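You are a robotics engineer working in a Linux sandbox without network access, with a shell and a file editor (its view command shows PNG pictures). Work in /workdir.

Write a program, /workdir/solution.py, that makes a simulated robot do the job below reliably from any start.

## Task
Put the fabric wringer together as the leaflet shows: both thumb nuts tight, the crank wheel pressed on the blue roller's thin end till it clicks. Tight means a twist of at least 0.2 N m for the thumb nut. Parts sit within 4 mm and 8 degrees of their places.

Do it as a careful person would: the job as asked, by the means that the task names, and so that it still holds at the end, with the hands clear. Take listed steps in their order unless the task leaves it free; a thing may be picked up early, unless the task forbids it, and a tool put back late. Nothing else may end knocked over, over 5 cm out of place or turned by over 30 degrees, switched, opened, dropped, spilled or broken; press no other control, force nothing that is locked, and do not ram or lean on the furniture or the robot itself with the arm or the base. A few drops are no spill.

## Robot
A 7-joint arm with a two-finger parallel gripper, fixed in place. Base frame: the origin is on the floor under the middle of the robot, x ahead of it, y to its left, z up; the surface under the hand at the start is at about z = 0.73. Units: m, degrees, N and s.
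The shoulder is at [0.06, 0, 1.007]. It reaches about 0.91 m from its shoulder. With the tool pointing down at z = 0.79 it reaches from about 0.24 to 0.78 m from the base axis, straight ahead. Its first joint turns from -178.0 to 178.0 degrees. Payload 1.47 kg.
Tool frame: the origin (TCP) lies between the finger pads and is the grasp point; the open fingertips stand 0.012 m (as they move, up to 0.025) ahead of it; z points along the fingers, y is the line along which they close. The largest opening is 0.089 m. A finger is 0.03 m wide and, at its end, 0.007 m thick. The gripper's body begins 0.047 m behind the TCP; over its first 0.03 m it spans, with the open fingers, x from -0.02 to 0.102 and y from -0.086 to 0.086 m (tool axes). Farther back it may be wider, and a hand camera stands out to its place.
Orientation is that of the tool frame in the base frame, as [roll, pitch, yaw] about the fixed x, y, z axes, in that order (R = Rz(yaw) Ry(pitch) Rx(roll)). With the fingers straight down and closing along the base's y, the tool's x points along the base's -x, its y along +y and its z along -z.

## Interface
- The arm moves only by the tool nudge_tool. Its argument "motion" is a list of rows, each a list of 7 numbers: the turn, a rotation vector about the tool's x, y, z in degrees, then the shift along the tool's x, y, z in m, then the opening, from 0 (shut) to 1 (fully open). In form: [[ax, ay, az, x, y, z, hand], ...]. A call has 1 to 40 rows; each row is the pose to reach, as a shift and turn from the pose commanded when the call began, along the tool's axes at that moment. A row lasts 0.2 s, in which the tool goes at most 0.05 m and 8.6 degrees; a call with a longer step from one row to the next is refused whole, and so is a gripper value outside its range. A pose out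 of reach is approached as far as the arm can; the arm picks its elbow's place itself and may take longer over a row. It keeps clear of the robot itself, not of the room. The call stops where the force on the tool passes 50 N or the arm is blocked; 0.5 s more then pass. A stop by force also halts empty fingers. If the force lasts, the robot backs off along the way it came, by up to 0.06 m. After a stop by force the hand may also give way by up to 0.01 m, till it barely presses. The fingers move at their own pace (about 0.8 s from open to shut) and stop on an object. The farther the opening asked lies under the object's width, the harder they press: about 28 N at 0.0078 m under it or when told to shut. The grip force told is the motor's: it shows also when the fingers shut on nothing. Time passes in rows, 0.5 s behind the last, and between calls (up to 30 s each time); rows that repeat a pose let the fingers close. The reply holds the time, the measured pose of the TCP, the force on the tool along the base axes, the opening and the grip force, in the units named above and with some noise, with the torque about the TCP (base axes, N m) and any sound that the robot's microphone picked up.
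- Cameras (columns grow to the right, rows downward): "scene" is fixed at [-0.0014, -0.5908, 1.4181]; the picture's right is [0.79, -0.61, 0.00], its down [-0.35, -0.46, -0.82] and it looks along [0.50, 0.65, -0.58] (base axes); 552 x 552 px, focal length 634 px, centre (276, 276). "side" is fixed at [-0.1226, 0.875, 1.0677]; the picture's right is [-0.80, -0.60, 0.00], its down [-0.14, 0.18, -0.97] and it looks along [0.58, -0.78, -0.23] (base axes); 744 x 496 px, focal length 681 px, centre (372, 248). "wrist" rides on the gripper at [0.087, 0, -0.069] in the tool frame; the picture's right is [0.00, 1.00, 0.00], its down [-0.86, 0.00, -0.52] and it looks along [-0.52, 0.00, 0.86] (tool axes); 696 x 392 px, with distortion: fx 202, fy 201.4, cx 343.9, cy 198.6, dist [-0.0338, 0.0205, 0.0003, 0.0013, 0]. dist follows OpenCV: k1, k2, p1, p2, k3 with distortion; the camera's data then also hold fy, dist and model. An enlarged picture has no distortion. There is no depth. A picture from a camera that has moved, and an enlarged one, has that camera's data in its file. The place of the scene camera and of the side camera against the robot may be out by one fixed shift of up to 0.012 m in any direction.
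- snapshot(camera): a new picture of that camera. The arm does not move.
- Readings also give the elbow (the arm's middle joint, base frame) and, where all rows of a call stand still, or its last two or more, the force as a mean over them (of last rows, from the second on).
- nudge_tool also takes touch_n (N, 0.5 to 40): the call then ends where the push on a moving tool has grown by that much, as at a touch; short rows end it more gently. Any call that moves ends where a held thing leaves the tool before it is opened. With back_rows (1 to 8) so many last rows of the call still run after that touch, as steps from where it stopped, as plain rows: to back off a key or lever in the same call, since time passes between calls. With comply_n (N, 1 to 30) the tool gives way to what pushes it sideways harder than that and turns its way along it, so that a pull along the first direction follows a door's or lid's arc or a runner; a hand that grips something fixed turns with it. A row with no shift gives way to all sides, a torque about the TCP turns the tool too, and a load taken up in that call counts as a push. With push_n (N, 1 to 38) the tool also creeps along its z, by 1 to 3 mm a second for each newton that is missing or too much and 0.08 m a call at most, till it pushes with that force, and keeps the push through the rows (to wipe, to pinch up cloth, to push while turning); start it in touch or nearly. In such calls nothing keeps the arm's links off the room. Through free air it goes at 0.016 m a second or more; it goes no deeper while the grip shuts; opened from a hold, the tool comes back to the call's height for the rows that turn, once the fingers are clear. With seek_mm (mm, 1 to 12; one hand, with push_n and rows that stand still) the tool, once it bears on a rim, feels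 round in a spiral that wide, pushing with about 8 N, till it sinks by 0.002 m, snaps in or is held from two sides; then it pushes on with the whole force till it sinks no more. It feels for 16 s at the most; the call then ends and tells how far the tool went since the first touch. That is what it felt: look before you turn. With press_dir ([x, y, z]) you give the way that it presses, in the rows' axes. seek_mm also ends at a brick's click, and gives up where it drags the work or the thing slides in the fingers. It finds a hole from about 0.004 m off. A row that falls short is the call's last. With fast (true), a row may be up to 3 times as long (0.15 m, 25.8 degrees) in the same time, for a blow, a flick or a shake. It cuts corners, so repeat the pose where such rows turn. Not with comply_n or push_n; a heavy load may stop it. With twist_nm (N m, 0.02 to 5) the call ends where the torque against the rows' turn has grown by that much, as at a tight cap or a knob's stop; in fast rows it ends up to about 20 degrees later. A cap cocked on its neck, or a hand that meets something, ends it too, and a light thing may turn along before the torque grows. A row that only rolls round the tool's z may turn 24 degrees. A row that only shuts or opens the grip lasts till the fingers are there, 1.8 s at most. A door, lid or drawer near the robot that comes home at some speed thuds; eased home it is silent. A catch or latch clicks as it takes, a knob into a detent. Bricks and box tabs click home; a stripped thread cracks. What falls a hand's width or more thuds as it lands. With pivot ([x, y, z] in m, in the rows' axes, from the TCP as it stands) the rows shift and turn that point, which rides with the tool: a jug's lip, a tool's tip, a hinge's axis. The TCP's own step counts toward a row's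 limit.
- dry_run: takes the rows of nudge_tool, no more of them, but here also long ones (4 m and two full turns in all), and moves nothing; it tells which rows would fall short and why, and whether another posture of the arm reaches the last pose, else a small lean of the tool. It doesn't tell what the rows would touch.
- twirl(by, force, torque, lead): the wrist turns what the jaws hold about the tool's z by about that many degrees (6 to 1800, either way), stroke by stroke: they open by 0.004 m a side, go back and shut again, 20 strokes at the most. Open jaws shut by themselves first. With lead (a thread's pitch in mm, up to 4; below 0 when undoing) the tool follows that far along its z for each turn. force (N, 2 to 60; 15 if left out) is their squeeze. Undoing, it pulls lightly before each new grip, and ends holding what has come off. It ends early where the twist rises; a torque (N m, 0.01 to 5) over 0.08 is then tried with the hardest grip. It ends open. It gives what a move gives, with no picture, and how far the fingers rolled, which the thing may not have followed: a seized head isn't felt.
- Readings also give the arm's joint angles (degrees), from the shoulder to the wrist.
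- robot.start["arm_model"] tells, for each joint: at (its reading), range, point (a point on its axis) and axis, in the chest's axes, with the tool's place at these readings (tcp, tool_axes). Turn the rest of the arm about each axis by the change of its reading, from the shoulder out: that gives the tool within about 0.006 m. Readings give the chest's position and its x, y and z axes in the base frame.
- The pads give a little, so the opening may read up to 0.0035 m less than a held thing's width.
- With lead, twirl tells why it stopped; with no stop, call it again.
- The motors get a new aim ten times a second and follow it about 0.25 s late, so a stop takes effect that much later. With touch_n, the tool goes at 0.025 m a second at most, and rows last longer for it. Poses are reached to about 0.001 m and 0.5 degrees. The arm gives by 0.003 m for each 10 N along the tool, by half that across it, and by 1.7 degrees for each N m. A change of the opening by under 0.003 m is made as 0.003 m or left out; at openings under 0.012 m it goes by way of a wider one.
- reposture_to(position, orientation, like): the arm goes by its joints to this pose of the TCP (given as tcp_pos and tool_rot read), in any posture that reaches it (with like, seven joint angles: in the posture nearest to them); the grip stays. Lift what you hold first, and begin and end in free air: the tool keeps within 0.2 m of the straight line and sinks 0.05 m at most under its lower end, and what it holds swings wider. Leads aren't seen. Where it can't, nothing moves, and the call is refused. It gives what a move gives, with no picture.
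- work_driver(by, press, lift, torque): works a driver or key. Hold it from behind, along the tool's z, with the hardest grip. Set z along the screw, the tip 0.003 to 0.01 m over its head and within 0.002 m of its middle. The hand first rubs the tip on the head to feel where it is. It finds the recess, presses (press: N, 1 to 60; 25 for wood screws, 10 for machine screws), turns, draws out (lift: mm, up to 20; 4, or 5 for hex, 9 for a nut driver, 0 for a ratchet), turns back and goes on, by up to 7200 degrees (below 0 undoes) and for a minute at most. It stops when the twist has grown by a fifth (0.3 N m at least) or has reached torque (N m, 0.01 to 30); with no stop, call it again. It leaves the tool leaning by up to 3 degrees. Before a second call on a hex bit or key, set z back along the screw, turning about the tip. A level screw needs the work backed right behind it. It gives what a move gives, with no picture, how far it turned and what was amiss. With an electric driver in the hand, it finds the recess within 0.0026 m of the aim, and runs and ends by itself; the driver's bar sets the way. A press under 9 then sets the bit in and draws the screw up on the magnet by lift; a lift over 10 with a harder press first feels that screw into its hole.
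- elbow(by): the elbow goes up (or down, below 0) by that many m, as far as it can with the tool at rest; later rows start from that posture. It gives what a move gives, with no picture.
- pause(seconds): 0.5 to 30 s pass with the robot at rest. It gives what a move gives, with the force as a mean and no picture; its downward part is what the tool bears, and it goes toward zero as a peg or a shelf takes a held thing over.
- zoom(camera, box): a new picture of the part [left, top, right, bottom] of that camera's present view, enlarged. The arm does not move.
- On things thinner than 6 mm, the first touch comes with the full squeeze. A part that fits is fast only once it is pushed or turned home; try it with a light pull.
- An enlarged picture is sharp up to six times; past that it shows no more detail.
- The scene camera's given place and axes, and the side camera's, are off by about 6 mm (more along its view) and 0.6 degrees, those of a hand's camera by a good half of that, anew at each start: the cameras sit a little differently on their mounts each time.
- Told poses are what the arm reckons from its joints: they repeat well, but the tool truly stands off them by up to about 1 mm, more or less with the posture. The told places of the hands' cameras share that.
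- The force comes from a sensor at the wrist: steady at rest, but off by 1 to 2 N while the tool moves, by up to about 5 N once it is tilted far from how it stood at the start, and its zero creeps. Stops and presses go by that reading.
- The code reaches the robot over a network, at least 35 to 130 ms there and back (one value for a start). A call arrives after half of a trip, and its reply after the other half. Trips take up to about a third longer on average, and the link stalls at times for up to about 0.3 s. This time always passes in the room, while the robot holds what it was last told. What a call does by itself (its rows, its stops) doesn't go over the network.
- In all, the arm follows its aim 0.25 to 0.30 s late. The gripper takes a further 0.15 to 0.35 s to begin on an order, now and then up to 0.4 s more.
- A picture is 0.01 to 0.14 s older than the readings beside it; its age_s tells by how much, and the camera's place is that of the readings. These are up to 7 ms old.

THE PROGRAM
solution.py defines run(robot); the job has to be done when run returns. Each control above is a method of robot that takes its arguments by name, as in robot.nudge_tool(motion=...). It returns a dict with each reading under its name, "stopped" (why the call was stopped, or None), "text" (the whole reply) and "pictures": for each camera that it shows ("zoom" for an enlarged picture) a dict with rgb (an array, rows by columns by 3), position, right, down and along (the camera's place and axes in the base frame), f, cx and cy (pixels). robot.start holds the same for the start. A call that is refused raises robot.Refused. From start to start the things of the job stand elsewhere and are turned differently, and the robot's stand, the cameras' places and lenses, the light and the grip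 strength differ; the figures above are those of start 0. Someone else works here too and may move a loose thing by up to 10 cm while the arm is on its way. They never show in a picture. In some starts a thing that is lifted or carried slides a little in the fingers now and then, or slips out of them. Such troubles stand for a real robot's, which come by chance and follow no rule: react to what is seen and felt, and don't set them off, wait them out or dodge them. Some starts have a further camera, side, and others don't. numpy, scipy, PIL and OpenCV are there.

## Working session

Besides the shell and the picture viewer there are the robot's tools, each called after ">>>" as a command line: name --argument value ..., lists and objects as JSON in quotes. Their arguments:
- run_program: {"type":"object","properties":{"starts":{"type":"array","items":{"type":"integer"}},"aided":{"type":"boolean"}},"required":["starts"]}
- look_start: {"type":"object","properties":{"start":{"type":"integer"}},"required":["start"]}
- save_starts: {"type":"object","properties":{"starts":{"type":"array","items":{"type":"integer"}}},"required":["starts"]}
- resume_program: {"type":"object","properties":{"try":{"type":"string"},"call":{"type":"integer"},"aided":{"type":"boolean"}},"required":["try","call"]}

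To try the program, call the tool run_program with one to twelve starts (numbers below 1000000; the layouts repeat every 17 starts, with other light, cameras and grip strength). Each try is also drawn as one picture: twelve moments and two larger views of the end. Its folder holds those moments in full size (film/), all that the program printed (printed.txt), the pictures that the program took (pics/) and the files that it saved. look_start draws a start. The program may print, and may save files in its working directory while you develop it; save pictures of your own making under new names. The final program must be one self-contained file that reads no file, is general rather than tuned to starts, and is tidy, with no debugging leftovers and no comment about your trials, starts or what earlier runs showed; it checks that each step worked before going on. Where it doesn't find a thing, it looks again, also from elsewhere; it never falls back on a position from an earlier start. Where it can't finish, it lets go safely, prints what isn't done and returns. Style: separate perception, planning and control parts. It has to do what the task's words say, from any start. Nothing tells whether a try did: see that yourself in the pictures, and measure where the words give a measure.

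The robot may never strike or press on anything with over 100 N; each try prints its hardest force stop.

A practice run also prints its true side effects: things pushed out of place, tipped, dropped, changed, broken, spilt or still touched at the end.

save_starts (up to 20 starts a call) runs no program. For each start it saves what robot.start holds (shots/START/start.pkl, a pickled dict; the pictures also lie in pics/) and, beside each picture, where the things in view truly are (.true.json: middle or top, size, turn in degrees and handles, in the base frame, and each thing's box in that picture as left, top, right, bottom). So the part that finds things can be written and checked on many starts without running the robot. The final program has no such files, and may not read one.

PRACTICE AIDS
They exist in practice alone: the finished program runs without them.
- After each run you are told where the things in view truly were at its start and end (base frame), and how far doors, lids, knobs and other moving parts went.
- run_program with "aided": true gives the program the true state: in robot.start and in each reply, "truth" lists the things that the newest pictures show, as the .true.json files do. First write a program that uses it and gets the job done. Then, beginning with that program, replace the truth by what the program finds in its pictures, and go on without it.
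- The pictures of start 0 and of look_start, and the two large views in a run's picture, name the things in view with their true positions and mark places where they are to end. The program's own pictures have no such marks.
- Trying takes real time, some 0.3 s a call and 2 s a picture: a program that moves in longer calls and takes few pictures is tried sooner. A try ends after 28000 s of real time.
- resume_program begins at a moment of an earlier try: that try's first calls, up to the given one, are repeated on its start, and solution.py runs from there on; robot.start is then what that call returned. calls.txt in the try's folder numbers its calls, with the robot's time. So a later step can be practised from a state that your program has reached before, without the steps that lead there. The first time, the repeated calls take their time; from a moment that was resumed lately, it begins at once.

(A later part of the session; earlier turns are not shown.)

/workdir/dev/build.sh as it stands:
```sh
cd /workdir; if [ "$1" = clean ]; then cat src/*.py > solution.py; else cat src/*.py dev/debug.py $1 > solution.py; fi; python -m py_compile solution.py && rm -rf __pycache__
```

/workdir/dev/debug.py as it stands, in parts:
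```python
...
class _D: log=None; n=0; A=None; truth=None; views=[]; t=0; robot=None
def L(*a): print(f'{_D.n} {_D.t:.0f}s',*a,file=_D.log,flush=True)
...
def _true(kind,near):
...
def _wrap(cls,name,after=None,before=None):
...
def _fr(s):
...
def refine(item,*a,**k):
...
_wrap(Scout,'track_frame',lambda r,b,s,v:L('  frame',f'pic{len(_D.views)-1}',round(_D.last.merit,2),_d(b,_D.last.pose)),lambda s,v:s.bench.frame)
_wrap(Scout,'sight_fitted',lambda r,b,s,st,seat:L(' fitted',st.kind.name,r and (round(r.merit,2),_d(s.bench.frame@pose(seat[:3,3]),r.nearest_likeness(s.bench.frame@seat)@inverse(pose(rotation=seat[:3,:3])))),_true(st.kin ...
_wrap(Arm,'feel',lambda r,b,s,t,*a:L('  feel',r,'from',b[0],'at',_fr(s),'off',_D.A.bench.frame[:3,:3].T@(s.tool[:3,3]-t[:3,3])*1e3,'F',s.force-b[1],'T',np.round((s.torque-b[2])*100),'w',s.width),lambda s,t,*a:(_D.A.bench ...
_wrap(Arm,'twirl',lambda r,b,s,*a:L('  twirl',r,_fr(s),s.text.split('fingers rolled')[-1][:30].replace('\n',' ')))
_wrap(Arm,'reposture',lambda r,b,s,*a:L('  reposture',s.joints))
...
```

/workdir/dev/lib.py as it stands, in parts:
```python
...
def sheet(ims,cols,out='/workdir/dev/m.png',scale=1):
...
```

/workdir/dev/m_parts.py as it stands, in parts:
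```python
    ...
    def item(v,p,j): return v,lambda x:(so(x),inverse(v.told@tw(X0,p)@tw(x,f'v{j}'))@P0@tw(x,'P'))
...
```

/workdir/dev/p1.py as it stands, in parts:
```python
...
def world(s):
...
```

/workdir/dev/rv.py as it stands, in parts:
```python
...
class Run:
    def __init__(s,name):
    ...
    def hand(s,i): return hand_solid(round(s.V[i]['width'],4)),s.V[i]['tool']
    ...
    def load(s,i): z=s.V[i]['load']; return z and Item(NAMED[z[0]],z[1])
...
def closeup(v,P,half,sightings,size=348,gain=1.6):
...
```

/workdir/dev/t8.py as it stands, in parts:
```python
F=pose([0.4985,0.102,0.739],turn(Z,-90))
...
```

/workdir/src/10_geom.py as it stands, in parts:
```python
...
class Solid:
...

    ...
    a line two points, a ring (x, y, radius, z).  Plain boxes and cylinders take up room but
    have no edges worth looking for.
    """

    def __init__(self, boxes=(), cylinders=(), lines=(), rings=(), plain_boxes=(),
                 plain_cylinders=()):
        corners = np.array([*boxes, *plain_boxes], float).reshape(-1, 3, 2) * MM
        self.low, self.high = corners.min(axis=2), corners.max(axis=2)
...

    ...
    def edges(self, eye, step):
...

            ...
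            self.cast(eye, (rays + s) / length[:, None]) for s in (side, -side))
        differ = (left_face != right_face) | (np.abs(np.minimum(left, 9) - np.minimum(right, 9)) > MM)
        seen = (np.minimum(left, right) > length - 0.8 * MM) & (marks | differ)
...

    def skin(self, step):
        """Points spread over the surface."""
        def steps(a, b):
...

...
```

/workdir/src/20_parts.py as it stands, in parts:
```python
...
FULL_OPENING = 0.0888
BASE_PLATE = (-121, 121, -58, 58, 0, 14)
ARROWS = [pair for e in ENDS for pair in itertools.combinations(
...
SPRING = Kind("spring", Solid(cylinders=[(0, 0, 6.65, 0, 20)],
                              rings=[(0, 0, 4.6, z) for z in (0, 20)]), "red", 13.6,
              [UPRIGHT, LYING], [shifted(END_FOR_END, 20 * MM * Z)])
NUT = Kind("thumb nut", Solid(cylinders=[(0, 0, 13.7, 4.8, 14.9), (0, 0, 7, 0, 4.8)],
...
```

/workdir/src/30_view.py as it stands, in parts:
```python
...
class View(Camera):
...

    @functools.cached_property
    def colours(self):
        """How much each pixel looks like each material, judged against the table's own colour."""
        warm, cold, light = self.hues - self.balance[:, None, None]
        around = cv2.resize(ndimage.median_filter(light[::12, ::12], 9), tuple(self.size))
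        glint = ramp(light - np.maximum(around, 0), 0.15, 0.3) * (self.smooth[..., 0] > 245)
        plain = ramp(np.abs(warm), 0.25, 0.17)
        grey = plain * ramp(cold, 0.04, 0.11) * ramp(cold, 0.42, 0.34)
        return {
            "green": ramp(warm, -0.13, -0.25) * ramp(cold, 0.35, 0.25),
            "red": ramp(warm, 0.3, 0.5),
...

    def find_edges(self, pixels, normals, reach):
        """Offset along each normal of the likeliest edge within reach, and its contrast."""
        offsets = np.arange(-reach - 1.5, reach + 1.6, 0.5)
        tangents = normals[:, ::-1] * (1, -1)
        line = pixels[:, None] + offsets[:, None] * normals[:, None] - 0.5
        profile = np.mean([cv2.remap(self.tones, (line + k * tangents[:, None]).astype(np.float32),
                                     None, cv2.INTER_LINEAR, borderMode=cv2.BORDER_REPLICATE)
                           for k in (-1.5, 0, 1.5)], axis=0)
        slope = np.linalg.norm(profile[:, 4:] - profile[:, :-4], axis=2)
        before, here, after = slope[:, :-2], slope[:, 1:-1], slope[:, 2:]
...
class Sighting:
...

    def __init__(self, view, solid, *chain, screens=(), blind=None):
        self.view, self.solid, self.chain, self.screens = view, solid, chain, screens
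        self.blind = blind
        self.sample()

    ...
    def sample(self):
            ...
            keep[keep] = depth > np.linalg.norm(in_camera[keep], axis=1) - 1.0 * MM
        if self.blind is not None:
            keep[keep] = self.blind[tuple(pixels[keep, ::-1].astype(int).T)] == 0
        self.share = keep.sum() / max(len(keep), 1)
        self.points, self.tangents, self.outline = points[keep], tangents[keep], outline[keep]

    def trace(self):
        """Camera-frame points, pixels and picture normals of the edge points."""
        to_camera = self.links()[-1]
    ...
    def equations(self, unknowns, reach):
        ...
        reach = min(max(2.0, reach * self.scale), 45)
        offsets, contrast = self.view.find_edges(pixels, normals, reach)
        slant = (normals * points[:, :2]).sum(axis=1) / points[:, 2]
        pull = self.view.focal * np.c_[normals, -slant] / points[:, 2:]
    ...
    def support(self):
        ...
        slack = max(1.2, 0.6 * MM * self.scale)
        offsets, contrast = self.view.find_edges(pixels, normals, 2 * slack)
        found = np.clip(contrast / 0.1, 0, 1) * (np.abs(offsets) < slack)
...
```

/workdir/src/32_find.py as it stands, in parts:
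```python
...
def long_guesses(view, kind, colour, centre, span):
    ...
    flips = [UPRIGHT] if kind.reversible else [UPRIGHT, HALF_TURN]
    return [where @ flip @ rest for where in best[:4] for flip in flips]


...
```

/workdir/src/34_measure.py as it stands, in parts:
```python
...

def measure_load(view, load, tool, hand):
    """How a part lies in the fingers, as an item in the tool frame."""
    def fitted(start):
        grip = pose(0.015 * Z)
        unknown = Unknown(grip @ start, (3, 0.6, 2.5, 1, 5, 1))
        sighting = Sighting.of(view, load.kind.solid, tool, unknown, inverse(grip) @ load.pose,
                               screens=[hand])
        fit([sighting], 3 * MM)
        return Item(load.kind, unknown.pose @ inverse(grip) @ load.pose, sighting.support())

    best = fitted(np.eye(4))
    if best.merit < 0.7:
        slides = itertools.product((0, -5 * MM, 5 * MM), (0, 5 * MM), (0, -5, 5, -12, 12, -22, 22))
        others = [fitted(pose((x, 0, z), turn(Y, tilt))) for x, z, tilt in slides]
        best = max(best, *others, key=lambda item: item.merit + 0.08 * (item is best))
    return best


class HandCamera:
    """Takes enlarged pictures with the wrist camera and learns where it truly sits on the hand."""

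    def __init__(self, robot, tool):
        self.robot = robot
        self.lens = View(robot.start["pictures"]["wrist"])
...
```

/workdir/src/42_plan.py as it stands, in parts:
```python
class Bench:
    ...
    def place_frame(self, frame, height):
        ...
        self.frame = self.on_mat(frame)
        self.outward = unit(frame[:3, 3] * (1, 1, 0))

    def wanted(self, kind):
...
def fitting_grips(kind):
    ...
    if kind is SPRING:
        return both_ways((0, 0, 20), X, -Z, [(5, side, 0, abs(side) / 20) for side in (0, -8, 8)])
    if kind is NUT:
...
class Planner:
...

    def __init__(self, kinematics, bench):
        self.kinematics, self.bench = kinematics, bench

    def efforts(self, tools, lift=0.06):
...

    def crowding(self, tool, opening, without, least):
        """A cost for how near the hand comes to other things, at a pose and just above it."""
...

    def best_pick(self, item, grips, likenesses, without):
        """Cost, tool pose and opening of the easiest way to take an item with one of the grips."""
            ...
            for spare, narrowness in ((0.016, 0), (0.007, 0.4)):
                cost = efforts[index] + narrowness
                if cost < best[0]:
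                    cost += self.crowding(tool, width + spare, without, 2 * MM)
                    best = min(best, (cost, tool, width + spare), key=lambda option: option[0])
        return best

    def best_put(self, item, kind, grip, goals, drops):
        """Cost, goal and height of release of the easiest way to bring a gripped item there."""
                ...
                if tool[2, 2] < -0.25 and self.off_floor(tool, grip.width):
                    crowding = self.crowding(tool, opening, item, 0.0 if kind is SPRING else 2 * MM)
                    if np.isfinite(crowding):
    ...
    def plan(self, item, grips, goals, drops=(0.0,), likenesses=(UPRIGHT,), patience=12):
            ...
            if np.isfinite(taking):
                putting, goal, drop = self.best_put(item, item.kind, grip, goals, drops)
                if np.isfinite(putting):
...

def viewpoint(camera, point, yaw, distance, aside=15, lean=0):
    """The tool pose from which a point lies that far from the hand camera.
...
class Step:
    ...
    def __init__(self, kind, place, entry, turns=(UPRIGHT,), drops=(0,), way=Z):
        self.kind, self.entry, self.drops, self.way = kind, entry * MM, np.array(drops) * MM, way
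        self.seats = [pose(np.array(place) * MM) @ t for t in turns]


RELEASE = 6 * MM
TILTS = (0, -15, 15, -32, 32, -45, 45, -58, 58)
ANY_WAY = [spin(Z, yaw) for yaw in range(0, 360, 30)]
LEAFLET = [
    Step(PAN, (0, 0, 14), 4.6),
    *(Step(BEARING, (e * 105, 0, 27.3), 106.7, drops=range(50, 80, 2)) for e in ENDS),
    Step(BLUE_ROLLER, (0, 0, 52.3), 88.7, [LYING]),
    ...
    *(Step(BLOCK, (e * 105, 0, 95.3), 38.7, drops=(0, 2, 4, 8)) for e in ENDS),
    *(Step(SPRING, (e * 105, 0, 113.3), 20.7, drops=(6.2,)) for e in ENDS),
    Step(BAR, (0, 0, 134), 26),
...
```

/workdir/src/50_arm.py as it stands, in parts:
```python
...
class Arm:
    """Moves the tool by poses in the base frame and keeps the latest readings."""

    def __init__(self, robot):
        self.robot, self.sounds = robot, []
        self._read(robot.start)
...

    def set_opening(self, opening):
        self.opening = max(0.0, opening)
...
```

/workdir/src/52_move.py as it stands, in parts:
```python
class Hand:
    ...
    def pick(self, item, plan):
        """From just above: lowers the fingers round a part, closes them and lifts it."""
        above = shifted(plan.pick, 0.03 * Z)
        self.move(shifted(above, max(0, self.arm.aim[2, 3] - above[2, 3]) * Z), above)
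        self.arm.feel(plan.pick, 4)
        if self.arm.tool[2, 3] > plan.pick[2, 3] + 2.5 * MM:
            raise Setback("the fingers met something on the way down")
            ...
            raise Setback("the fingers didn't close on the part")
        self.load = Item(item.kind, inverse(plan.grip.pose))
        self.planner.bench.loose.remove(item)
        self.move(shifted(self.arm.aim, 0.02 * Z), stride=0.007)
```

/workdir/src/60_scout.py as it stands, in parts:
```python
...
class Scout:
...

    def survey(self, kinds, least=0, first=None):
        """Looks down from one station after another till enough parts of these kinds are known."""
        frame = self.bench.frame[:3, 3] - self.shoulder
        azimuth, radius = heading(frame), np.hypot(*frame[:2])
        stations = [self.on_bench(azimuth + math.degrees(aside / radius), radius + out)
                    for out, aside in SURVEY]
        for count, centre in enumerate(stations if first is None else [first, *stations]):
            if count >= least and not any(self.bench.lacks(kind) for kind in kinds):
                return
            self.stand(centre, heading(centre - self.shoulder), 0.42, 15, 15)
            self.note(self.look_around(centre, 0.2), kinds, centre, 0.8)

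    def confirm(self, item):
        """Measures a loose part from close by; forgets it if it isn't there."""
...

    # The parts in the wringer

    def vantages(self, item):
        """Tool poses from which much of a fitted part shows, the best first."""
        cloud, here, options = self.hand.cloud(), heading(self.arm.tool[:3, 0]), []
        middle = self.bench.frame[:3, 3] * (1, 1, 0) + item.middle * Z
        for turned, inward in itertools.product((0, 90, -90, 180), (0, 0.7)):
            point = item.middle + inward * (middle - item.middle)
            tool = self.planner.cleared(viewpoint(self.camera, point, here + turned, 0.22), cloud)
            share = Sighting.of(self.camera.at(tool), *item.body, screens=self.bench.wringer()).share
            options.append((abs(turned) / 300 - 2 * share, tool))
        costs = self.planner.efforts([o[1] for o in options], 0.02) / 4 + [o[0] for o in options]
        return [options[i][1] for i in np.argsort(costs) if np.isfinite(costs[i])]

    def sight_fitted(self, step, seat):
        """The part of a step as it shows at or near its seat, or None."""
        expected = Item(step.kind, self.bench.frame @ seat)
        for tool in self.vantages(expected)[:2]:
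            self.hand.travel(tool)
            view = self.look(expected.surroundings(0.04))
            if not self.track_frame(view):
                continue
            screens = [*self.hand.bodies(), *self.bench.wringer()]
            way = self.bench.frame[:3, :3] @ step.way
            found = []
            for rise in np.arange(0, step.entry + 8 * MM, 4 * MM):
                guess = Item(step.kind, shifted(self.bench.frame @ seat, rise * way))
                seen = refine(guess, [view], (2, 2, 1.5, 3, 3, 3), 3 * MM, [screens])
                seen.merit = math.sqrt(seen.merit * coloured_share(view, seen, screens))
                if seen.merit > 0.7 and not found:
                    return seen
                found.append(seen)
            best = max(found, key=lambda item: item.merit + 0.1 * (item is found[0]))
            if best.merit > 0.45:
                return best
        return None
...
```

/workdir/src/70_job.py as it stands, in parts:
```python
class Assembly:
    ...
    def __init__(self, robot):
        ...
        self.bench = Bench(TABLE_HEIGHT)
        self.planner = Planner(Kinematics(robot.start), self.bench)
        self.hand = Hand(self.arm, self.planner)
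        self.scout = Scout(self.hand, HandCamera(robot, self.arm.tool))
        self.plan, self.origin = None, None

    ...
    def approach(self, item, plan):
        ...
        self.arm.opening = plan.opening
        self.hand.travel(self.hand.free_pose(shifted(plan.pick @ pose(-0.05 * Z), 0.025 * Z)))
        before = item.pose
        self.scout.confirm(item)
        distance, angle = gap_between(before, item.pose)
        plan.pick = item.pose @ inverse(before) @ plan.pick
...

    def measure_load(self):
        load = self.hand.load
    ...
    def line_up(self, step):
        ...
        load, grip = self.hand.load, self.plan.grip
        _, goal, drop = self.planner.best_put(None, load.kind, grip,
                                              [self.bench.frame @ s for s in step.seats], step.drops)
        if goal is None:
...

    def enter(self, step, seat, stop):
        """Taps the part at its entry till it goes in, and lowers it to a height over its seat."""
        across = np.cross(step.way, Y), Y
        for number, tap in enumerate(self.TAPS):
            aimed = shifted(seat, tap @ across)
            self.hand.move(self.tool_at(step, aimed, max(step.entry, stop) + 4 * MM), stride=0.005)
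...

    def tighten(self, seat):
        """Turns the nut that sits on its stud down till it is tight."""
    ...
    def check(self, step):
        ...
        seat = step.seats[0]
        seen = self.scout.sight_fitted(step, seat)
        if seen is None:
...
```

View /workdir/dev/m.png

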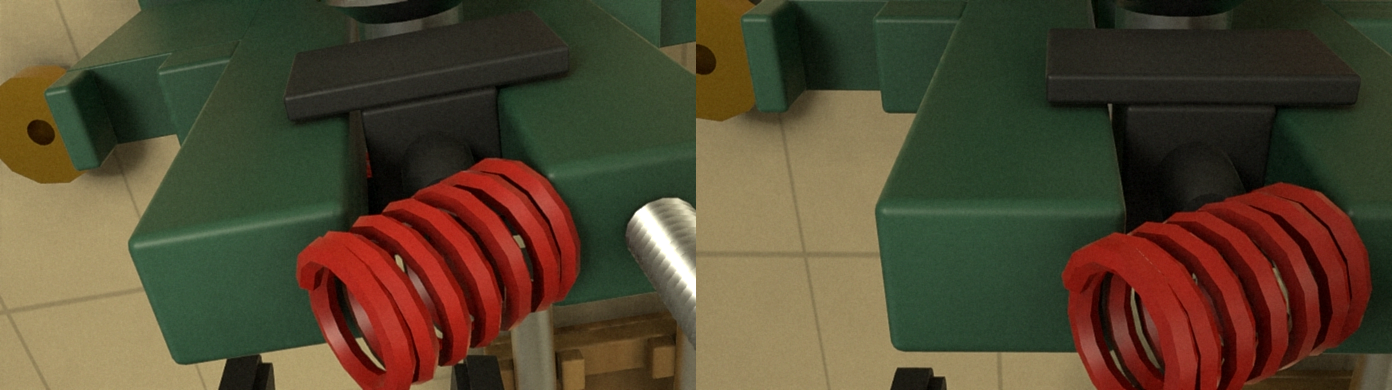

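```bash
cd /workdir && cat > dev/ed.py <<'EOF'
import glob
def sub(prefix,old,new,count=1):
    f=glob.glob(f'/workdir/src/{prefix}*')[0]; s=open(f).read()
    assert s.count(old)>=1,(f,old[:70]); assert count==0 or s.count(old)==count,(f,'count',s.count(old),old[:70])
    open(f,'w').write(s.replace(old,new))
def redo(prefix,start,end,new):
    """replace from the line starting with start up to (not including) end"""
    f=glob.glob(f'/workdir/src/{prefix}*')[0]; s=open(f).read()
    assert s.count(start)==1,(f,s.count(start),start); i=s.index(start); j=len(s) if end is None else s.index(end,i+1)
    open(f,'w').write(s[:i]+new+s[j:])
EOF
cat > /tmp/e1.py <<'EOF'
exec(open('/workdir/dev/ed.py').read())
# ribbed solids
sub('10','''    have no edges worth looking for.
    """''','''    have no edges worth looking for.  Of a ribbed body only the outline and the marks count.
    """''')
sub('10','''                 plain_cylinders=()):
''','''                 plain_cylinders=(), ribbed=False):
        self.ribbed = ribbed
''')
redo('10','        differ = (left_face','\n    def skin','''        outline = np.isinf(left) | np.isinf(right)
        stepped = np.abs(np.minimum(left, 9) - np.minimum(right, 9)) > MM
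        differ = outline if self.ribbed else stepped | (left_face != right_face)
        seen = (np.minimum(left, right) > length - 0.8 * MM) & (marks | differ)
        return points[seen], tangents[seen], outline[seen]
''')
sub('20','''rings=[(0, 0, 4.6, z) for z in (0, 20)]), "red", 13.6,
              [UPRIGHT''','''rings=[(0, 0, 4.6, z) for z in (0, 20)], ribbed=True),
              "red", 13.6, [UPRIGHT''')
sub('20','BASE_PLATE = (-121, 121, -58, 58, 0, 14)','BASE_PLATE = (-121, 121, -58, 58, 0, 13)')
sub('30','''    def find_edges(self, pixels, normals, reach):
        """Offset along each normal of the likeliest edge within reach, and its contrast."""
''','''    @functools.cached_property
    def layers(self):
        return np.dstack([self.tones, 0.3 * self.colours["red"].astype(np.float32)])

    def find_edges(self, pixels, normals, reach, by_red):
        """Offset along each normal of the likeliest edge within reach, and its contrast.

        by_red: the points at which only a change from red to not red counts.
        """
''')
sub('30','''cv2.remap(self.tones, (line + k * tangents[:, None]).astype(np.float32),
''','''cv2.remap(self.layers, (line + k * tangents[:, None]).astype(np.float32),
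''')
sub('30','''        slope = np.linalg.norm(profile[:, 4:]''','''        profile *= np.where(by_red[:, None, None], (0, 0, 0, 1), (1, 1, 1, 0))
        slope = np.linalg.norm(profile[:, 4:]''')
sub('30','''screens=(), blind=None):
        self.view, self.solid, self.chain, self.screens = view, solid, chain, screens
        self.blind = blind
''','''screens=()):
        self.view, self.solid, self.chain, self.screens = view, solid, chain, screens
''')
sub('30','''        if self.blind is not None:
            keep[keep] = self.blind[tuple(pixels[keep, ::-1].astype(int).T)] == 0
''','')
sub('30','''outline[keep]

    def trace''','''outline[keep]
        self.by_red = self.outline & self.solid.ribbed

    def trace''')
sub('30','find_edges(pixels, normals, reach)\n        slant','find_edges(pixels, normals, reach, self.by_red)\n        slant')
sub('30','find_edges(pixels, normals, 2 * slack)','find_edges(pixels, normals, 2 * slack, self.by_red)')
# long guesses slide along their length
sub('32','''    return [where @ flip @ rest for where in best[:4] for flip in flips]
''','''    return [slid @ flip @ rest for where in best[:4] for flip in flips
            for slid in slides(view, kind, colour, where, rest)]


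def slides(view, kind, colour, where, rest):
    """A long part's guess moved along its length, where a patch of colour places it worst."""
    if kind is not FRAME:
        return [where @ pose(slide * MM * X) for slide in (0, -7, 7)]
    options = [where @ pose(slide * MM * X) for slide in range(-48, 49, 6)]
    return [max(options, key=lambda at: colour_match(view, Item(kind, at @ rest), colour))]
''')
redo('34','def measure_load','\n\nclass HandCamera','''def measure_load(view, load, tool, hand):
    """How a part lies in the fingers, as an item in the tool frame.

    One picture tells a small part's height and lean poorly, so they count as unchanged unless
    the picture clearly says otherwise.
    """
    grip = pose(0.015 * Z)

    def fitted(start, spread):
        unknown = Unknown(grip @ start, spread)
        sighting = Sighting.of(view, load.kind.solid, tool, unknown, inverse(grip) @ load.pose,
                               screens=[hand])
        fit([sighting], 3 * MM)
        return Item(load.kind, unknown.pose @ inverse(grip) @ load.pose, sighting.support())

    free = (3, 0.6, 2.5, 1, 5, 1)
    steady = fitted(UPRIGHT, free if load.kind in LONG_KINDS else (2, 0.6, 0, 0, 0, 0))
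    others = [fitted(UPRIGHT, free)]
    if max(steady.merit, others[0].merit) < 0.7:
        slips = itertools.product((0, -5 * MM, 5 * MM), (0, 5 * MM), (0, -5, 5, -12, 12, -22, 22))
        others += [fitted(pose((x, 0, z), turn(Y, tilt)), free) for x, z, tilt in slips]
    return max(steady, *others, key=lambda item: item.merit + 0.12 * (item is steady))
''')
# planner: body margin, sight line
redo('42','    def crowding','    def best_pick','''    def crowding(self, tool, opening, without, least=2 * MM):
        """A cost for how near the hand comes to other things, at a pose and just above it."""
        skin = hand_skin(opening)
        fingers, body = (apply(tool, skin[(skin[:, 2] > -0.04) == low]) for low in (True, False))
        gap = min(self.bench.gap(points + rise * Z, without, 0.012 + extra) - extra
                  for points, extra in ((fingers, 0), (body, 3 * MM)) for rise in (0, 0.02, 0.05, 0.1))
        return np.inf if gap < least else (1 - gap / 0.012) ** 2

    def hidden(self, item, tool):
        """Whether the wringer stands between the hand camera and an item."""
        eye = apply(tool, self.eye)
        rays = item.surroundings(0) - eye
        lengths = np.linalg.norm(rays, axis=1)
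        return any((solid.cast(apply(inverse(where), eye), rays @ where[:3, :3])[0] < 1 - 0.01 / lengths).any()
                   for solid, where in self.bench.wringer())

''')
sub('42','''    def __init__(self, kinematics, bench):
        self.kinematics, self.bench = kinematics, bench
''','''    def __init__(self, kinematics, bench, eye):
        self.kinematics, self.bench, self.eye = kinematics, bench, eye
''')
sub('42','''                cost = efforts[index] + narrowness
                if cost < best[0]:
                    cost += self.crowding(tool, width + spare, without, 2 * MM)
''','''                cost = efforts[index] + narrowness
                if cost < best[0]:
                    cost += self.crowding(tool, width + spare, without)
                    cost += 1.5 * (item.kind in SMALL_KINDS and self.hidden(item, hovering(tool)))
''')
sub('42','self.crowding(tool, opening, item, 0.0 if kind is SPRING else 2 * MM)','self.crowding(tool, opening, item)')
sub('42','def best_put(self, item, kind, grip','def best_put(self, item, grip')
sub('42','self.best_put(item, item.kind, grip','self.best_put(item, grip')
sub('42','''def viewpoint(''','''def hovering(pick):
    """The tool pose from which the hand has its last look at a part."""
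    return shifted(pick @ pose(-0.05 * Z), 0.025 * Z)


def viewpoint(''')
sub('42','Step(PAN, (0, 0, 14), 4.6)','Step(PAN, (0, 0, 13.3), 5.3)')
sub('42','drops=(6.2,))','drops=(4.5,))')
sub('42','[(5, side, 0, abs(side) / 20) for side in (0, -8, 8)]','[(5, side, 0, abs(side) / 10) for side in (0, -8, 8)]')
# arm: compliant push
sub('50','''    def set_opening''','''    def push(self, direction, newtons):
        """Presses on for a moment with a steady force, and gives way to the sides."""
        before = self.force
        reply = self.robot.nudge_tool(motion=self._rows([self.aim] * 4), push_n=newtons, comply_n=1,
                                      press_dir=(direction @ self.aim[:3, :3]).tolist())
        self._read(reply)
        if "left the tool" in (reply["stopped"] or ""):
            raise Setback("the part left the fingers")
        self.aim = shifted(self.tool, self.GIVE * min(0, (before - self.force) @ direction * -1) * -direction)

    def set_opening''')
sub('50','''keeps the latest readings."""
''','''keeps the latest readings."""

    GIVE = 0.3 * MM
''')
sub('50','''        self.aim = shifted(self.tool, self.GIVE * min(0, (before - self.force) @ direction * -1) * -direction)
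''','''        pressing = max(0, (before - self.force) @ direction)
        self.aim = shifted(self.tool, self.GIVE * pressing * direction)
''')
sub('52','''        self.load = Item(item.kind, inverse(plan.grip.pose))
''','''        missed = apply(inverse(self.arm.tool), plan.pick[:3, 3]) * (1, 0, 1)
        self.load = Item(item.kind, shifted(inverse(plan.grip.pose), missed))
''')
# scout
redo('60','    def survey','    def confirm','''    def survey(self, kinds, least=0, first=None):
        """Looks down from one station after another till enough parts of these kinds are known."""
        frame, outward = self.bench.frame[:3, 3], self.bench.outward
        stations = [frame + out * outward + aside * np.cross(Z, outward) for out, aside in SURVEY]
        for count, centre in enumerate(stations if first is None else [first, *stations]):
            if count >= least and not any(self.bench.lacks(kind) for kind in kinds):
                return
            yaw = heading(outward + unit((centre - self.shoulder) * (1, 1, 0)) / 2)
            self.stand(centre, yaw, 0.42, 15, 15)
            self.note(self.look_around(centre, 0.22), kinds, centre, 0.8)

''')
sub('42','''        self.outward = unit(frame[:3, 3] * (1, 1, 0))
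''','''        sides = [e * frame[:3, axis] for e in ENDS for axis in (0, 1)]
        self.outward = max(sides, key=lambda side: side @ frame[:3, 3])
''')
redo('60','    # The parts in the wringer',None,'''    def vantages(self, item):
        """Tool poses from which much of a part in or by the wringer shows, the best first."""
        cloud, here, options = self.hand.cloud(), heading(self.arm.tool[:3, 0]), []
        middle = self.bench.frame[:3, 3] * (1, 1, 0) + item.middle * Z
        for turned, inward in itertools.product((0, 90, -90, 180), (0, 0.7)):
            point = item.middle + inward * (middle - item.middle)
            tool = self.planner.cleared(viewpoint(self.camera, point, here + turned, 0.22), cloud)
            share = Sighting.of(self.camera.at(tool), *item.body, screens=self.bench.wringer()).share
            options.append((abs(turned) / 300 - 2 * share, tool))
        costs = self.planner.efforts([o[1] for o in options], 0.02) / 4 + [o[0] for o in options]
        return [options[i][1] for i in np.argsort(costs) if np.isfinite(costs[i])]

    def sight_fitted(self, step):
        """The part of a step as it shows at or near its seat, or None."""
        found = []
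        for tool in self.vantages(Item(step.kind, self.bench.frame @ step.seats[0]))[:3]:
            self.hand.travel(tool)
            view = self.look(Item(step.kind, self.bench.frame @ step.seats[0]).surroundings(0.04))
            if not self.track_frame(view):
                continue
            screens = [*self.hand.bodies(), *self.bench.wringer()]
            seated, *amiss = [Item(step.kind, self.bench.frame @ at) for at in step.outcomes()]
            seated = recognise(seated, view, screens)
            if seated.merit > 0.68:
                return seated
            seated.merit += 0.12
            found += [seated, *(recognise(item, view, screens) for item in amiss)]
        return max((item for item in found if item.merit > 0.55), key=lambda i: i.merit, default=None)


SURVEY = [(-0.06, -0.27), (-0.08, 0), (-0.06, 0.27), (0.05, 0.15), (0.05, -0.15), (-0.22, -0.15),
          (-0.22, 0.15), (-0.05, 0.5), (-0.05, -0.5)]
''')
sub('34','''def measure_load''','''def recognise(item, view, screens):
    """An item that may be partly hidden, fitted to a view and judged by edges and colour."""
    seen = refine(item, [view], (2, 2, 1.5, 3, 3, 3), 3 * MM, [screens])
    seen.merit = math.sqrt(seen.merit * coloured_share(view, seen, screens))
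    return seen


def measure_load''')
sub('42','''        self.seats = [pose(np.array(place) * MM) @ t for t in turns]
''','''        self.seats = [pose(np.array(place) * MM) @ t for t in turns]

    def outcomes(self):
        """Where the part may have come to rest: in its seat, or caught on the way there."""
        middle = pose(self.kind.solid.middle)
        tilts = (0, 30, -30, 60, -60, 90) if self.kind is SPRING else (0,)
        return [shifted(self.seats[0] @ middle @ spin(X, tilt) @ inverse(middle), rise * self.way)
                for tilt in tilts for rise in np.arange(0, self.entry + 8 * MM, 4 * MM)]
''')
# job
sub('70','''        self.planner = Planner(Kinematics(robot.start), self.bench)
        self.hand = Hand(self.arm, self.planner)
        self.scout = Scout(self.hand, HandCamera(robot, self.arm.tool))
''','''        camera = HandCamera(robot, self.arm.tool)
        self.planner = Planner(Kinematics(robot.start), self.bench, camera.told[:3, 3])
        self.hand = Hand(self.arm, self.planner)
        self.scout = Scout(self.hand, camera)
''')
sub('70','''        self.hand.travel(self.hand.free_pose(shifted(plan.pick @ pose(-0.05 * Z), 0.025 * Z)))
        before = item.pose
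        self.scout.confirm(item)
''','''        outlook = self.hand.free_pose(hovering(plan.pick))
        if item.kind in SMALL_KINDS and self.planner.hidden(item, outlook):
            outlook = [*self.scout.vantages(item), outlook][0]
        self.hand.travel(outlook)
        before = item.pose
        self.scout.confirm(item)
''')
sub('52','''        above = shifted(plan.pick, 0.03 * Z)
''','''        above = shifted(plan.pick, 0.03 * Z)
        if gap_between(self.arm.aim, above)[1] > 10:
            self.travel(self.free_pose(hovering(plan.pick)))
''')
sub('70','self.planner.best_put(None, load.kind, grip,\n                                              [self','self.planner.best_put(None, grip,\n                                              [self')
redo('70','    def enter(','    def tighten','''    def lower(self, step, seat, rise):
        """Goes straight on till the part is that far out from its seat, or meets something."""
        way = self.bench.frame[:3, :3] @ step.way
        target = shifted(self.arm.aim, (rise - self.rise_of(step, seat)) * way)
        self.arm.feel(target, 4, 0.003)

    def ease_in(self, step, seat, rise):
        """Lowers the part to a height, and lets the edges guide it.  Returns whether it got there."""
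        self.lower(step, seat, rise - 2 * MM)
        for newtons in (6, 9, 12):
            if self.rise_of(step, seat) > rise:
                self.arm.push(self.bench.frame[:3, :3] @ -step.way, newtons)
        return self.rise_of(step, seat) < rise

    def enter(self, step, seat, stop):
        """Gets the part past its entry and lowers it to a height over its seat."""
        across = np.cross(step.way, Y), Y
        for number, offset in enumerate(self.OFFSETS):
            aimed, start = shifted(seat, offset @ across), max(step.entry, stop) + 4 * MM
            self.hand.move(self.tool_at(step, aimed, start), stride=0.005)
            if number:
                self.sight(step, seat)
                self.hand.move(self.tool_at(step, aimed, start))
            stages = sorted({max(step.entry - 8 * MM, stop + 2 * MM), stop + 2 * MM}, reverse=True)
            if all(self.ease_in(step, seat, rise) for rise in stages):
                return
            self.hand.move(shifted(self.arm.aim, (start - self.rise_of(step, seat)) * Z), stride=0.005)
        raise Setback("it doesn't go into its place")

''')
redo('70','    TAPS = ','    THREAD','''    OFFSETS = np.array([(0, 0), (0, 0), (0, 1), (0, -1), (1, 0), (-1, 0)]) * 2 * MM
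''')
sub('70','''        for number, tap in enumerate(self.TAPS):
            aimed = shifted(seat, tap @ (Z, Y))''','''        for offset in self.OFFSETS:
            aimed = shifted(seat, offset @ (Z, Y))''')
sub('70','self.scout.sight_fitted(step, seat)','self.scout.sight_fitted(step)')
EOF
python /tmp/e1.py && python - <<'EOF'
f='/workdir/dev/debug.py'; s=open(f).read()
s=s.replace("lambda r,b,s,st,seat:L(' fitted'","lambda r,b,s,st:(lambda seat:L(' fitted'").replace("_true(st.kind,apply(s.bench.frame@seat,st.kind.solid.middle))))","f'pic{len(_D.views)-1}',_true(st.kind,apply(s.bench.frame@seat,st.kind.solid.middle))))(st.seats[0]))")
s=s.replace("_wrap(Arm,'twirl'","_wrap(Arm,'push',lambda r,b,s,d,n:L('  push',n,'at',_fr(s),'F',s.force-b[0],'T',np.round((s.torque-b[1])*100),'turn',rotation_vector(s.tool[:3,:3]@b[2][:3,:3].T),'w',s.width),lambda s,*a:(s.force,s.torque,s.tool))\n_wrap(Assembly,'ease_in',lambda r,b,s,st,seat,rise:L('  ease',r,round(rise*1e3,1),(apply(inverse(s.bench.frame)@s.arm.tool,s.hand.load.pose[:3,3])-seat[:3,3])*1e3))\n_wrap(Arm,'twirl'")
open(f,'w').write(s)
EOF
cat dev/p1.py; bash dev/build.sh
cat > dev/q6.py <<'EOF'
exec(open('/workdir/dev/rv.py').read())
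R=Run('016'); ims=[]
for i in (1,3,5):
    v=R.view(i); t=time.time(); print([(f.pose[:3,3]*1e3,round(f.merit,2)) for f in find(v,[FRAME],np.array([.49,.1,.73]),0.5,[R.hand(i)])],time.time()-t)
v=R.view(12); t=time.time(); print([(f.kind.name,f.pose[:3,3]*1e3,round(f.merit,2)) for f in find(v,LONG_KINDS,np.array([.5,.35,.739]),0.8,[R.hand(12)])],time.time()-t)
for i0,ii in ((22,(22,23,24,25,26,27,28)),(176,(176,177,178,180,201,202))):
  for i in ii:
    v=R.view(i); L=R.load(i0); L.pose[2,3]-=0.001; l=measure_load(v,L,R.V[i]['tool'],R.hand(i)); m=l.pose@inverse(L.pose); print(i,round(l.merit,2),(l.pose[:3,3]-L.pose[:3,3])*1e3,rotation_vector(m[:3,:3]))
v=R.view(203); F=R.V[204]['frame']; scr=[R.hand(203),(FRAME.solid,F)]+R.fitted(203); st=LEAFLET[7]; t=time.time()
r=[recognise(Item(SPRING,F@o),v,scr) for o in st.outcomes()]; b=max(r,key=lambda i:i.merit); print(r[0].merit,b.merit,apply(inverse(F),b.middle)*1e3,b.pose[:3,2],time.time()-t)
EOF
OMP_NUM_THREADS=1 python dev/q6.py
```

```text
exec(open('/workdir/dev/lib.py').read())
PP=pickle.load(open('/workdir/dev/poses.pkl','rb')); Ms=pickle.load(open('/workdir/dev/mounts.pkl','rb'))
def tilt(T): return angle_between(T[:3,2],-Z)
def world(s):
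    J=load(s); st=pickle.load(open(f'/workdir/shots/{s}/start.pkl','rb')); B=Bench(.739); B.place_frame(truepose(J['truth'][0]),.739); M=np.array(J['M'])
    for t in J['truth'][1:]:
        k=KIND[t['name']]; p=truepose(t)
        if k.patch is None and t['tilt']:
            R=M[:3,:3]@turn(Y,-t['tilt']); p=pose(np.array(t['centre'])-R@k.solid.middle,R); p[2,3]+=0.73-apply(p,k.skin)[:,2].min()
        B.loose.append(Item(k,p))
    B.note_layout(); return B,Planner(Kinematics(st),B)
if __name__=='__main__':
  for s in map(int,sys.argv[1:]):
    B,P=world(s); out=[]; t0=time.time()
    for step in LEAFLET:
        k=step.kind; txt=k.name.split()[-1][:3]
        items=[i for i in B.loose if i.kind is k]
        for rnd in range(4):
            plans=[(P.plan_fitting(i,step),i) for i in items]; good=[p for p in plans if p[0]]
            if good: break
            i=items[0]; sp=P.plan_shifting(i) if k.patch is None else None
            if not sp: break
            txt+=f'<shift {sp.cost:.1f} t{tilt(sp.pick):.0f}>{tilt(sp.goal@sp.grip.pose):.0f}>'; i.pose=sp.goal
        if not good: out.append(txt+' NONE'); B.loose.remove(items[0]); B.fitted.append((k,step.seats[0])); continue
        p,i=min(good,key=lambda p:p[0].cost); a,b=tilt(p.pick),tilt(p.goal@p.grip.pose)
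        out.append(f'{txt}{p.cost:.1f}'+(f'(t{a:.0f}>{b:.0f})' if a+b>1 else '')+(f'd{p.drop*1e3:.0f}' if k in(ROD,) or(k is BLOCK and p.drop) else '')+('n' if p.opening-p.grip.width<.01 else ''))
        B.loose.remove(i); B.fitted.append((k,step.seats[0]))
    print(s,f'{time.time()-t0:.0f}s',*out,flush=True)
[(array([496.21, 103.82, 734.97]), 0.81), (array([496.21, 103.82, 734.96]), 0.62)] 0.24651789665222168
[(array([496.39, 103.7 , 734.98]), 0.8), (array([496.4 , 103.7 , 734.98]), 0.58)] 0.23069500923156738
[(array([497.03, 103.88, 734.97]), 0.77), (array([497.01, 103.89, 734.95]), 0.57)] 0.22118449211120605
[('top bar', array([389.46, 407.5 , 738.81]), 0.89), ('white roller', array([561.48, 407.05, 763.21]), 0.73), ('blue roller', array([489.48, 407.97, 761.47]), 0.7)] 0.8223438262939453
22 0.95 [0.62 0.53 0.  ] [0. 0. 0.]
23 0.96 [-0.15  0.51  2.79] [-0.15  0.31  0.11]
24 0.84 [-0.8   0.09  4.29] [-0.02  0.34  0.19]
25 0.77 [1.09 0.51 3.7 ] [-0.07  1.65 -0.34]
26 0.92 [-1.15  0.06  6.1 ] [ 0.13 -2.44  0.36]
27 0.92 [-0.52  0.24  7.19] [-0.1   0.95  0.18]
28 0.9 [-0.16  0.31  7.29] [ 0.42 -2.87 -0.39]
176 0.93 [-4.86 -0.18  5.11] [ 0.19 -6.58  0.01]
177 0.81 [-3.62  0.53  4.97] [-0.08 -7.26 -0.  ]
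178 0.78 [-3.83  0.04  5.33] [ 0.09 -9.06  0.01]
180 0.83 [-3.5   0.1   6.13] [ 0.02 -8.21  0.  ]
201 0.81 [-2.93  0.53  5.79] [ 0.04 -4.54  0.  ]
202 0.66 [-1.11  0.02  6.28] [ 0.06 -0.67  0.  ]
0.5745361968290653 0.9006819091242694 [104.15   0.08 127.55] [ 0.87 -0.02  0.49] 1.0301175117492676
```

```bash
cd /workdir && sed -i 's/L=R.load(i0); L.pose\[2,3\]-=0.001;/L=R.load(i0); L.pose=shifted(L.pose,-0.001*Z);/' dev/q6.py && OMP_NUM_THREADS=1 python dev/q6.py | tail -14 | head -13; sed -i 's/Planner(Kinematics(st),B)/Planner(Kinematics(st),B,np.array([.087,0,-.069]))/' dev/p1.py; export OMP_NUM_THREADS=1; (python dev/p1.py 0 1 2 3 4 5 6 7 > /tmp/a.txt 2>&1 &  python dev/p1.py 8 9 10 11 12 13 14 15 16 > /tmp/b.txt 2>&1; wait); cat /tmp/a.txt /tmp/b.txt
```

```text
22 0.95 [0.62 0.53 0.  ] [0. 0. 0.]
23 0.89 [1.4  0.67 0.  ] [0. 0. 0.]
24 0.84 [1.19 0.17 0.  ] [0. 0. 0.]
25 0.83 [0.84 0.52 0.  ] [0. 0. 0.]
26 0.9 [1.   0.29 0.  ] [0. 0. 0.]
27 0.85 [1.12 0.43 0.  ] [0. 0. 0.]
28 0.83 [-0.38  0.24  2.1 ] [0.27 0.8  0.16]
176 0.93 [-4.86 -0.18  5.11] [ 0.19 -6.58  0.01]
177 0.82 [-3.98  0.53  4.37] [-0.11 -7.23 -0.  ]
178 0.8 [-3.96  0.04  4.24] [-0.02 -6.93 -0.  ]
180 0.83 [-4.25  0.12  4.17] [-0.01 -7.5  -0.  ]
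201 0.82 [-5.02  0.37  5.31] [-0.16  0.87 -0.  ]
202 0.78 [-6.03 -0.17  5.61] [-0.04 -3.   -0.  ]
0 43s pan NONE bea2.0(t15>15) bea2.1n rol0.4 rol0.5 blo0.5d2 blo1.7d2 spr0.4 spr<shift 1.1 t15>15>0.3 bar0.3 nut0.3 nut1.2 rod1.3(t0>40)d0 rod2.2(t0>15)d22 whe0.7(t45>52)
1 28s pan NONE bea1.1 bea1.2 rol0.7 rol1.1(t10>0) blo0.6d2 blo1.5d2 spr0.5 spr0.5 bar0.5 nut0.4 nut0.4 rod NONE rod2.6(t0>15)d22 whe1.3(t45>45)
2 29s pan NONE bea1.4 bea<shift 1.4 t15>15>1.6 rol0.4 rol0.6 blo0.7d2 blo1.5d2 spr0.5 spr0.7 bar0.2 nut0.3 nut0.5 rod1.3(t0>40)d0 rod1.8(t10>40)d0 whe1.5(t45>69)
3 33s pan NONE bea1.0 bea1.1 rol0.7 rol1.1(t10>0) blo0.5d2 blo0.7d2 spr0.4 spr0.5 bar0.5 nut0.4 nut<shift 1.0 t15>15>0.3 rod NONE rod2.6(t0>15)d22 whe1.3(t45>45)
4 25s pan NONE bea1.1 bea1.6 rol0.7 rol1.1(t10>0) blo1.0d2 blo1.4d2n spr0.4 spr0.4 bar0.5 nut0.4 nut0.4 rod NONE rod3.0(t10>15)d22 whe1.4(t45>45)
5 28s pan NONE bea1.0 bea1.2(t15>15) rol0.4 rol0.4 blo0.5d2 blo1.8(t15>15)d2 spr0.3 spr1.6 bar0.3 nut0.3 nut<shift 0.7 t15>15>0.3 rod1.2(t0>40)d0 rod2.3(t0>15)d22 whe1.0(t45>52)
6 24s pan NONE bea1.3 bea1.3 rol0.6 rol0.5 blo0.6d2 blo0.7d2 spr0.3 spr0.3 bar0.3 nut0.3 nut0.3 rod1.9(t0>35)d6 rod2.4(t0>40)d0 whe1.6(t45>45)
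7 30s pan NONE bea1.1 bea1.7(t15>15) rol0.4 rol0.5 blo0.6d2 blo1.1d2 spr0.3 spr<shift 0.8 t0>0><shift 4.7 t58>32>0.3 bar0.3 nut0.5 nut0.6 rod1.3(t0>40)d0 rod2.3(t0>15)d22 whe1.0(t45>52)
8 25s pan NONE bea1.2 bea1.3 rol0.7 rol1.1(t10>0) blo0.5d2 blo0.6d2 spr0.4 spr0.5 bar0.5 nut0.4 nut0.4 rod NONE rod2.6(t0>15)d22 whe1.3(t45>45)
9 26s pan NONE bea1.0 bea1.4(t15>15) rol0.5 rol0.6 blo0.6d2 blo2.6(t15>15)d2 spr0.3 spr0.4 bar0.4 nut0.3 nut0.3 rod2.5(t0>15)d22 rod2.4(t0>15)d22 whe1.2(t45>52)
10 26s pan NONE bea1.3 bea2.3(t15>15) rol0.7 rol1.1(t10>0) blo0.5d2 blo1.1d2 spr0.4 spr0.5 bar0.5 nut0.4 nut0.5 rod NONE rod2.9(t10>15)d22 whe1.4(t45>45)
11 34s pan NONE bea1.4 bea<shift 0.8 t0>0>1.2 rol0.7 rol0.8 blo0.5d2 blo2.7(t15>15)d2n spr0.3 spr0.9 bar0.5 nut0.3 nut0.4 rod2.7(t0>15)d22 rod2.6(t0>15)d22 whe1.3(t45>45)
12 35s pan NONE bea1.4 bea1.3 rol0.7 rol0.4 blo0.9d2 blo0.7d2 spr0.7 spr0.6 bar0.2 nut0.4 nut0.3 rod1.2(t0>40)d0 rod1.3(t0>40)d0 whe<shift 0.4 t0>0><shift 0.4 t0>0><shift 0.4 t0>0><shift 0.4 t0>0> NONE
13 32s pan NONE bea1.1 bea1.2 rol0.6 rol0.7 blo0.4d2 blo0.5d2 spr0.3 spr0.4 bar0.4 nut0.3 nut<shift 1.5 t15>15>0.3 rod2.6(t0>15)d22 rod2.5(t0>15)d22 whe1.3(t45>45)
14 39s pan NONE bea1.2 bea1.5 rol0.7 rol1.1(t10>0) blo0.5d2 blo2.1(t15>15)d2 spr0.4 spr<shift 0.8 t15>15>0.4 bar0.6 nut0.4 nut<shift 4.7 t32>58>0.3 rod NONE rod3.0(t10>15)d22 whe1.4(t45>45)
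15 26s pan NONE bea1.0 bea2.1n rol0.8 rol1.8(t20>0) blo0.5d2 blo1.4d2 spr0.4 spr0.5 bar0.5 nut0.4 nut1.1 rod NONE rod2.5(t0>15)d22 whe1.2(t45>45)
16 37s pan NONE bea1.1 bea1.2 rol0.6 rol0.5 blo0.5d2 blo0.6d2 spr0.4 spr0.4 bar0.4 nut<shift 1.2 t15>15>0.3 nut<shift 3.6 t0>33><shift 2.8 t32>58>0.3 rod2.5(t0>15)d22 rod2.4(t0>15)d22 whe1.3(t45>45)
```

```bash
cd /workdir && cat > dev/q6.py <<'EOF'
exec(open('/workdir/dev/rv.py').read())
R=Run('016'); ims=[]
for i in (176,177):
    v=R.view(i); L=R.load(176); L.pose=shifted(L.pose,-0.001*Z); T=R.V[i]['tool']
    U=Unknown(np.eye(4),(2,.6,0,0,0,0)); s=Sighting.of(v,SPRING.solid,T,U,L.pose,screens=[R.hand(i)]); fit([s],3*MM); print(U.pose[:3,3]*1e3,s.support(),s.scale)
    P=apply(T,[8*MM,0,0.03]); ims+=[closeup(v,P,0.018,[s],400,1.8)]
    v.rgb=np.dstack([v.colours['red']*255]*3); ims+=[closeup(v,P,0.018,[s],400,1)]
sheet(ims,4)
src=open('dev/p1.py').read().split("if __name__")[0].split('\n',1)[1]; exec(src)
B,P=world(0); st=LEAFLET[0]
for g in fitting_grips(PAN):
    tool=B.frame@st.seats[0]@g.pose; sk=hand_skin(g.width+RELEASE); pts=apply(inverse(B.frame)@tool,sk); d=FRAME.solid.distance(pts)
    for m in (sk[:,2]>-.04,sk[:,2]<=-.04): print(d[m].min()*1e3,pts[m][d[m].argmin()]*1e3)
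EOF
OMP_NUM_THREADS=1 python dev/q6.py
```

```text
[-0.78 -0.03  0.  ] 0.5941501473683537 3321.9815586155464
[-0.66  0.4   0.  ] 0.4172784657354281 2794.965714243852
1.4100630660753115 [33.   31.   20.01]
9.200000000000014 [-89.   -22.   131.72]
1.4100630660753115 [-33.   -31.    20.01]
9.200000000000014 [ 89.    22.   131.72]
```

View /workdir/dev/m.png

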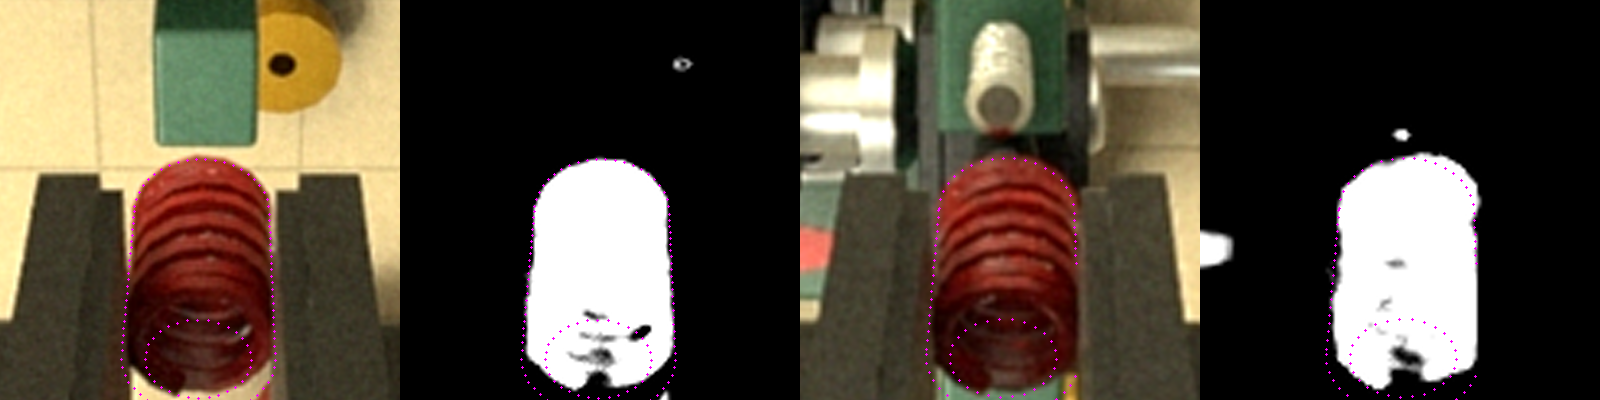

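```bash
cd /workdir && cat > dev/q7.py <<'EOF'
exec(open('/workdir/dev/rv.py').read())
R=Run('016')
for i in (175,176,177,178,180,201,202):
    T=R.V[i]['tool']
    t=min([t for t in R.V[i]['truth'] if 'spring' in t['name']],key=lambda t:np.linalg.norm(t['centre']-T[:3,3])); print(i,apply(inverse(T),t['centre'])*1e3,t['tilt'],t['foot_top_z'],round(angle_between(T[:3,2],-Z)))
print(apply(R.load(176).pose,[0,0,.01])*1e3)
EOF
python dev/q7.py
```

```text
175 [  0.87  -0.07 103.71] 0 [0.739, 0.759] 1
176 [-0.6  -0.45 29.6 ] 0 [0.917, 0.937] 0
177 [-0.93  0.66 29.38] 21 [0.883, 0.908] 21
178 [-0.56 -0.09 29.51] 21 [0.875, 0.9] 21
180 [-0.26  0.03 29.11] 24 [0.877, 0.903] 24
201 [ 1.14  0.28 25.01] 73 [0.881, 0.903] 41
202 [ 1.08 -0.29 25.25] 62 [0.877, 0.901] 30
[ 0.    0.   29.96]
```

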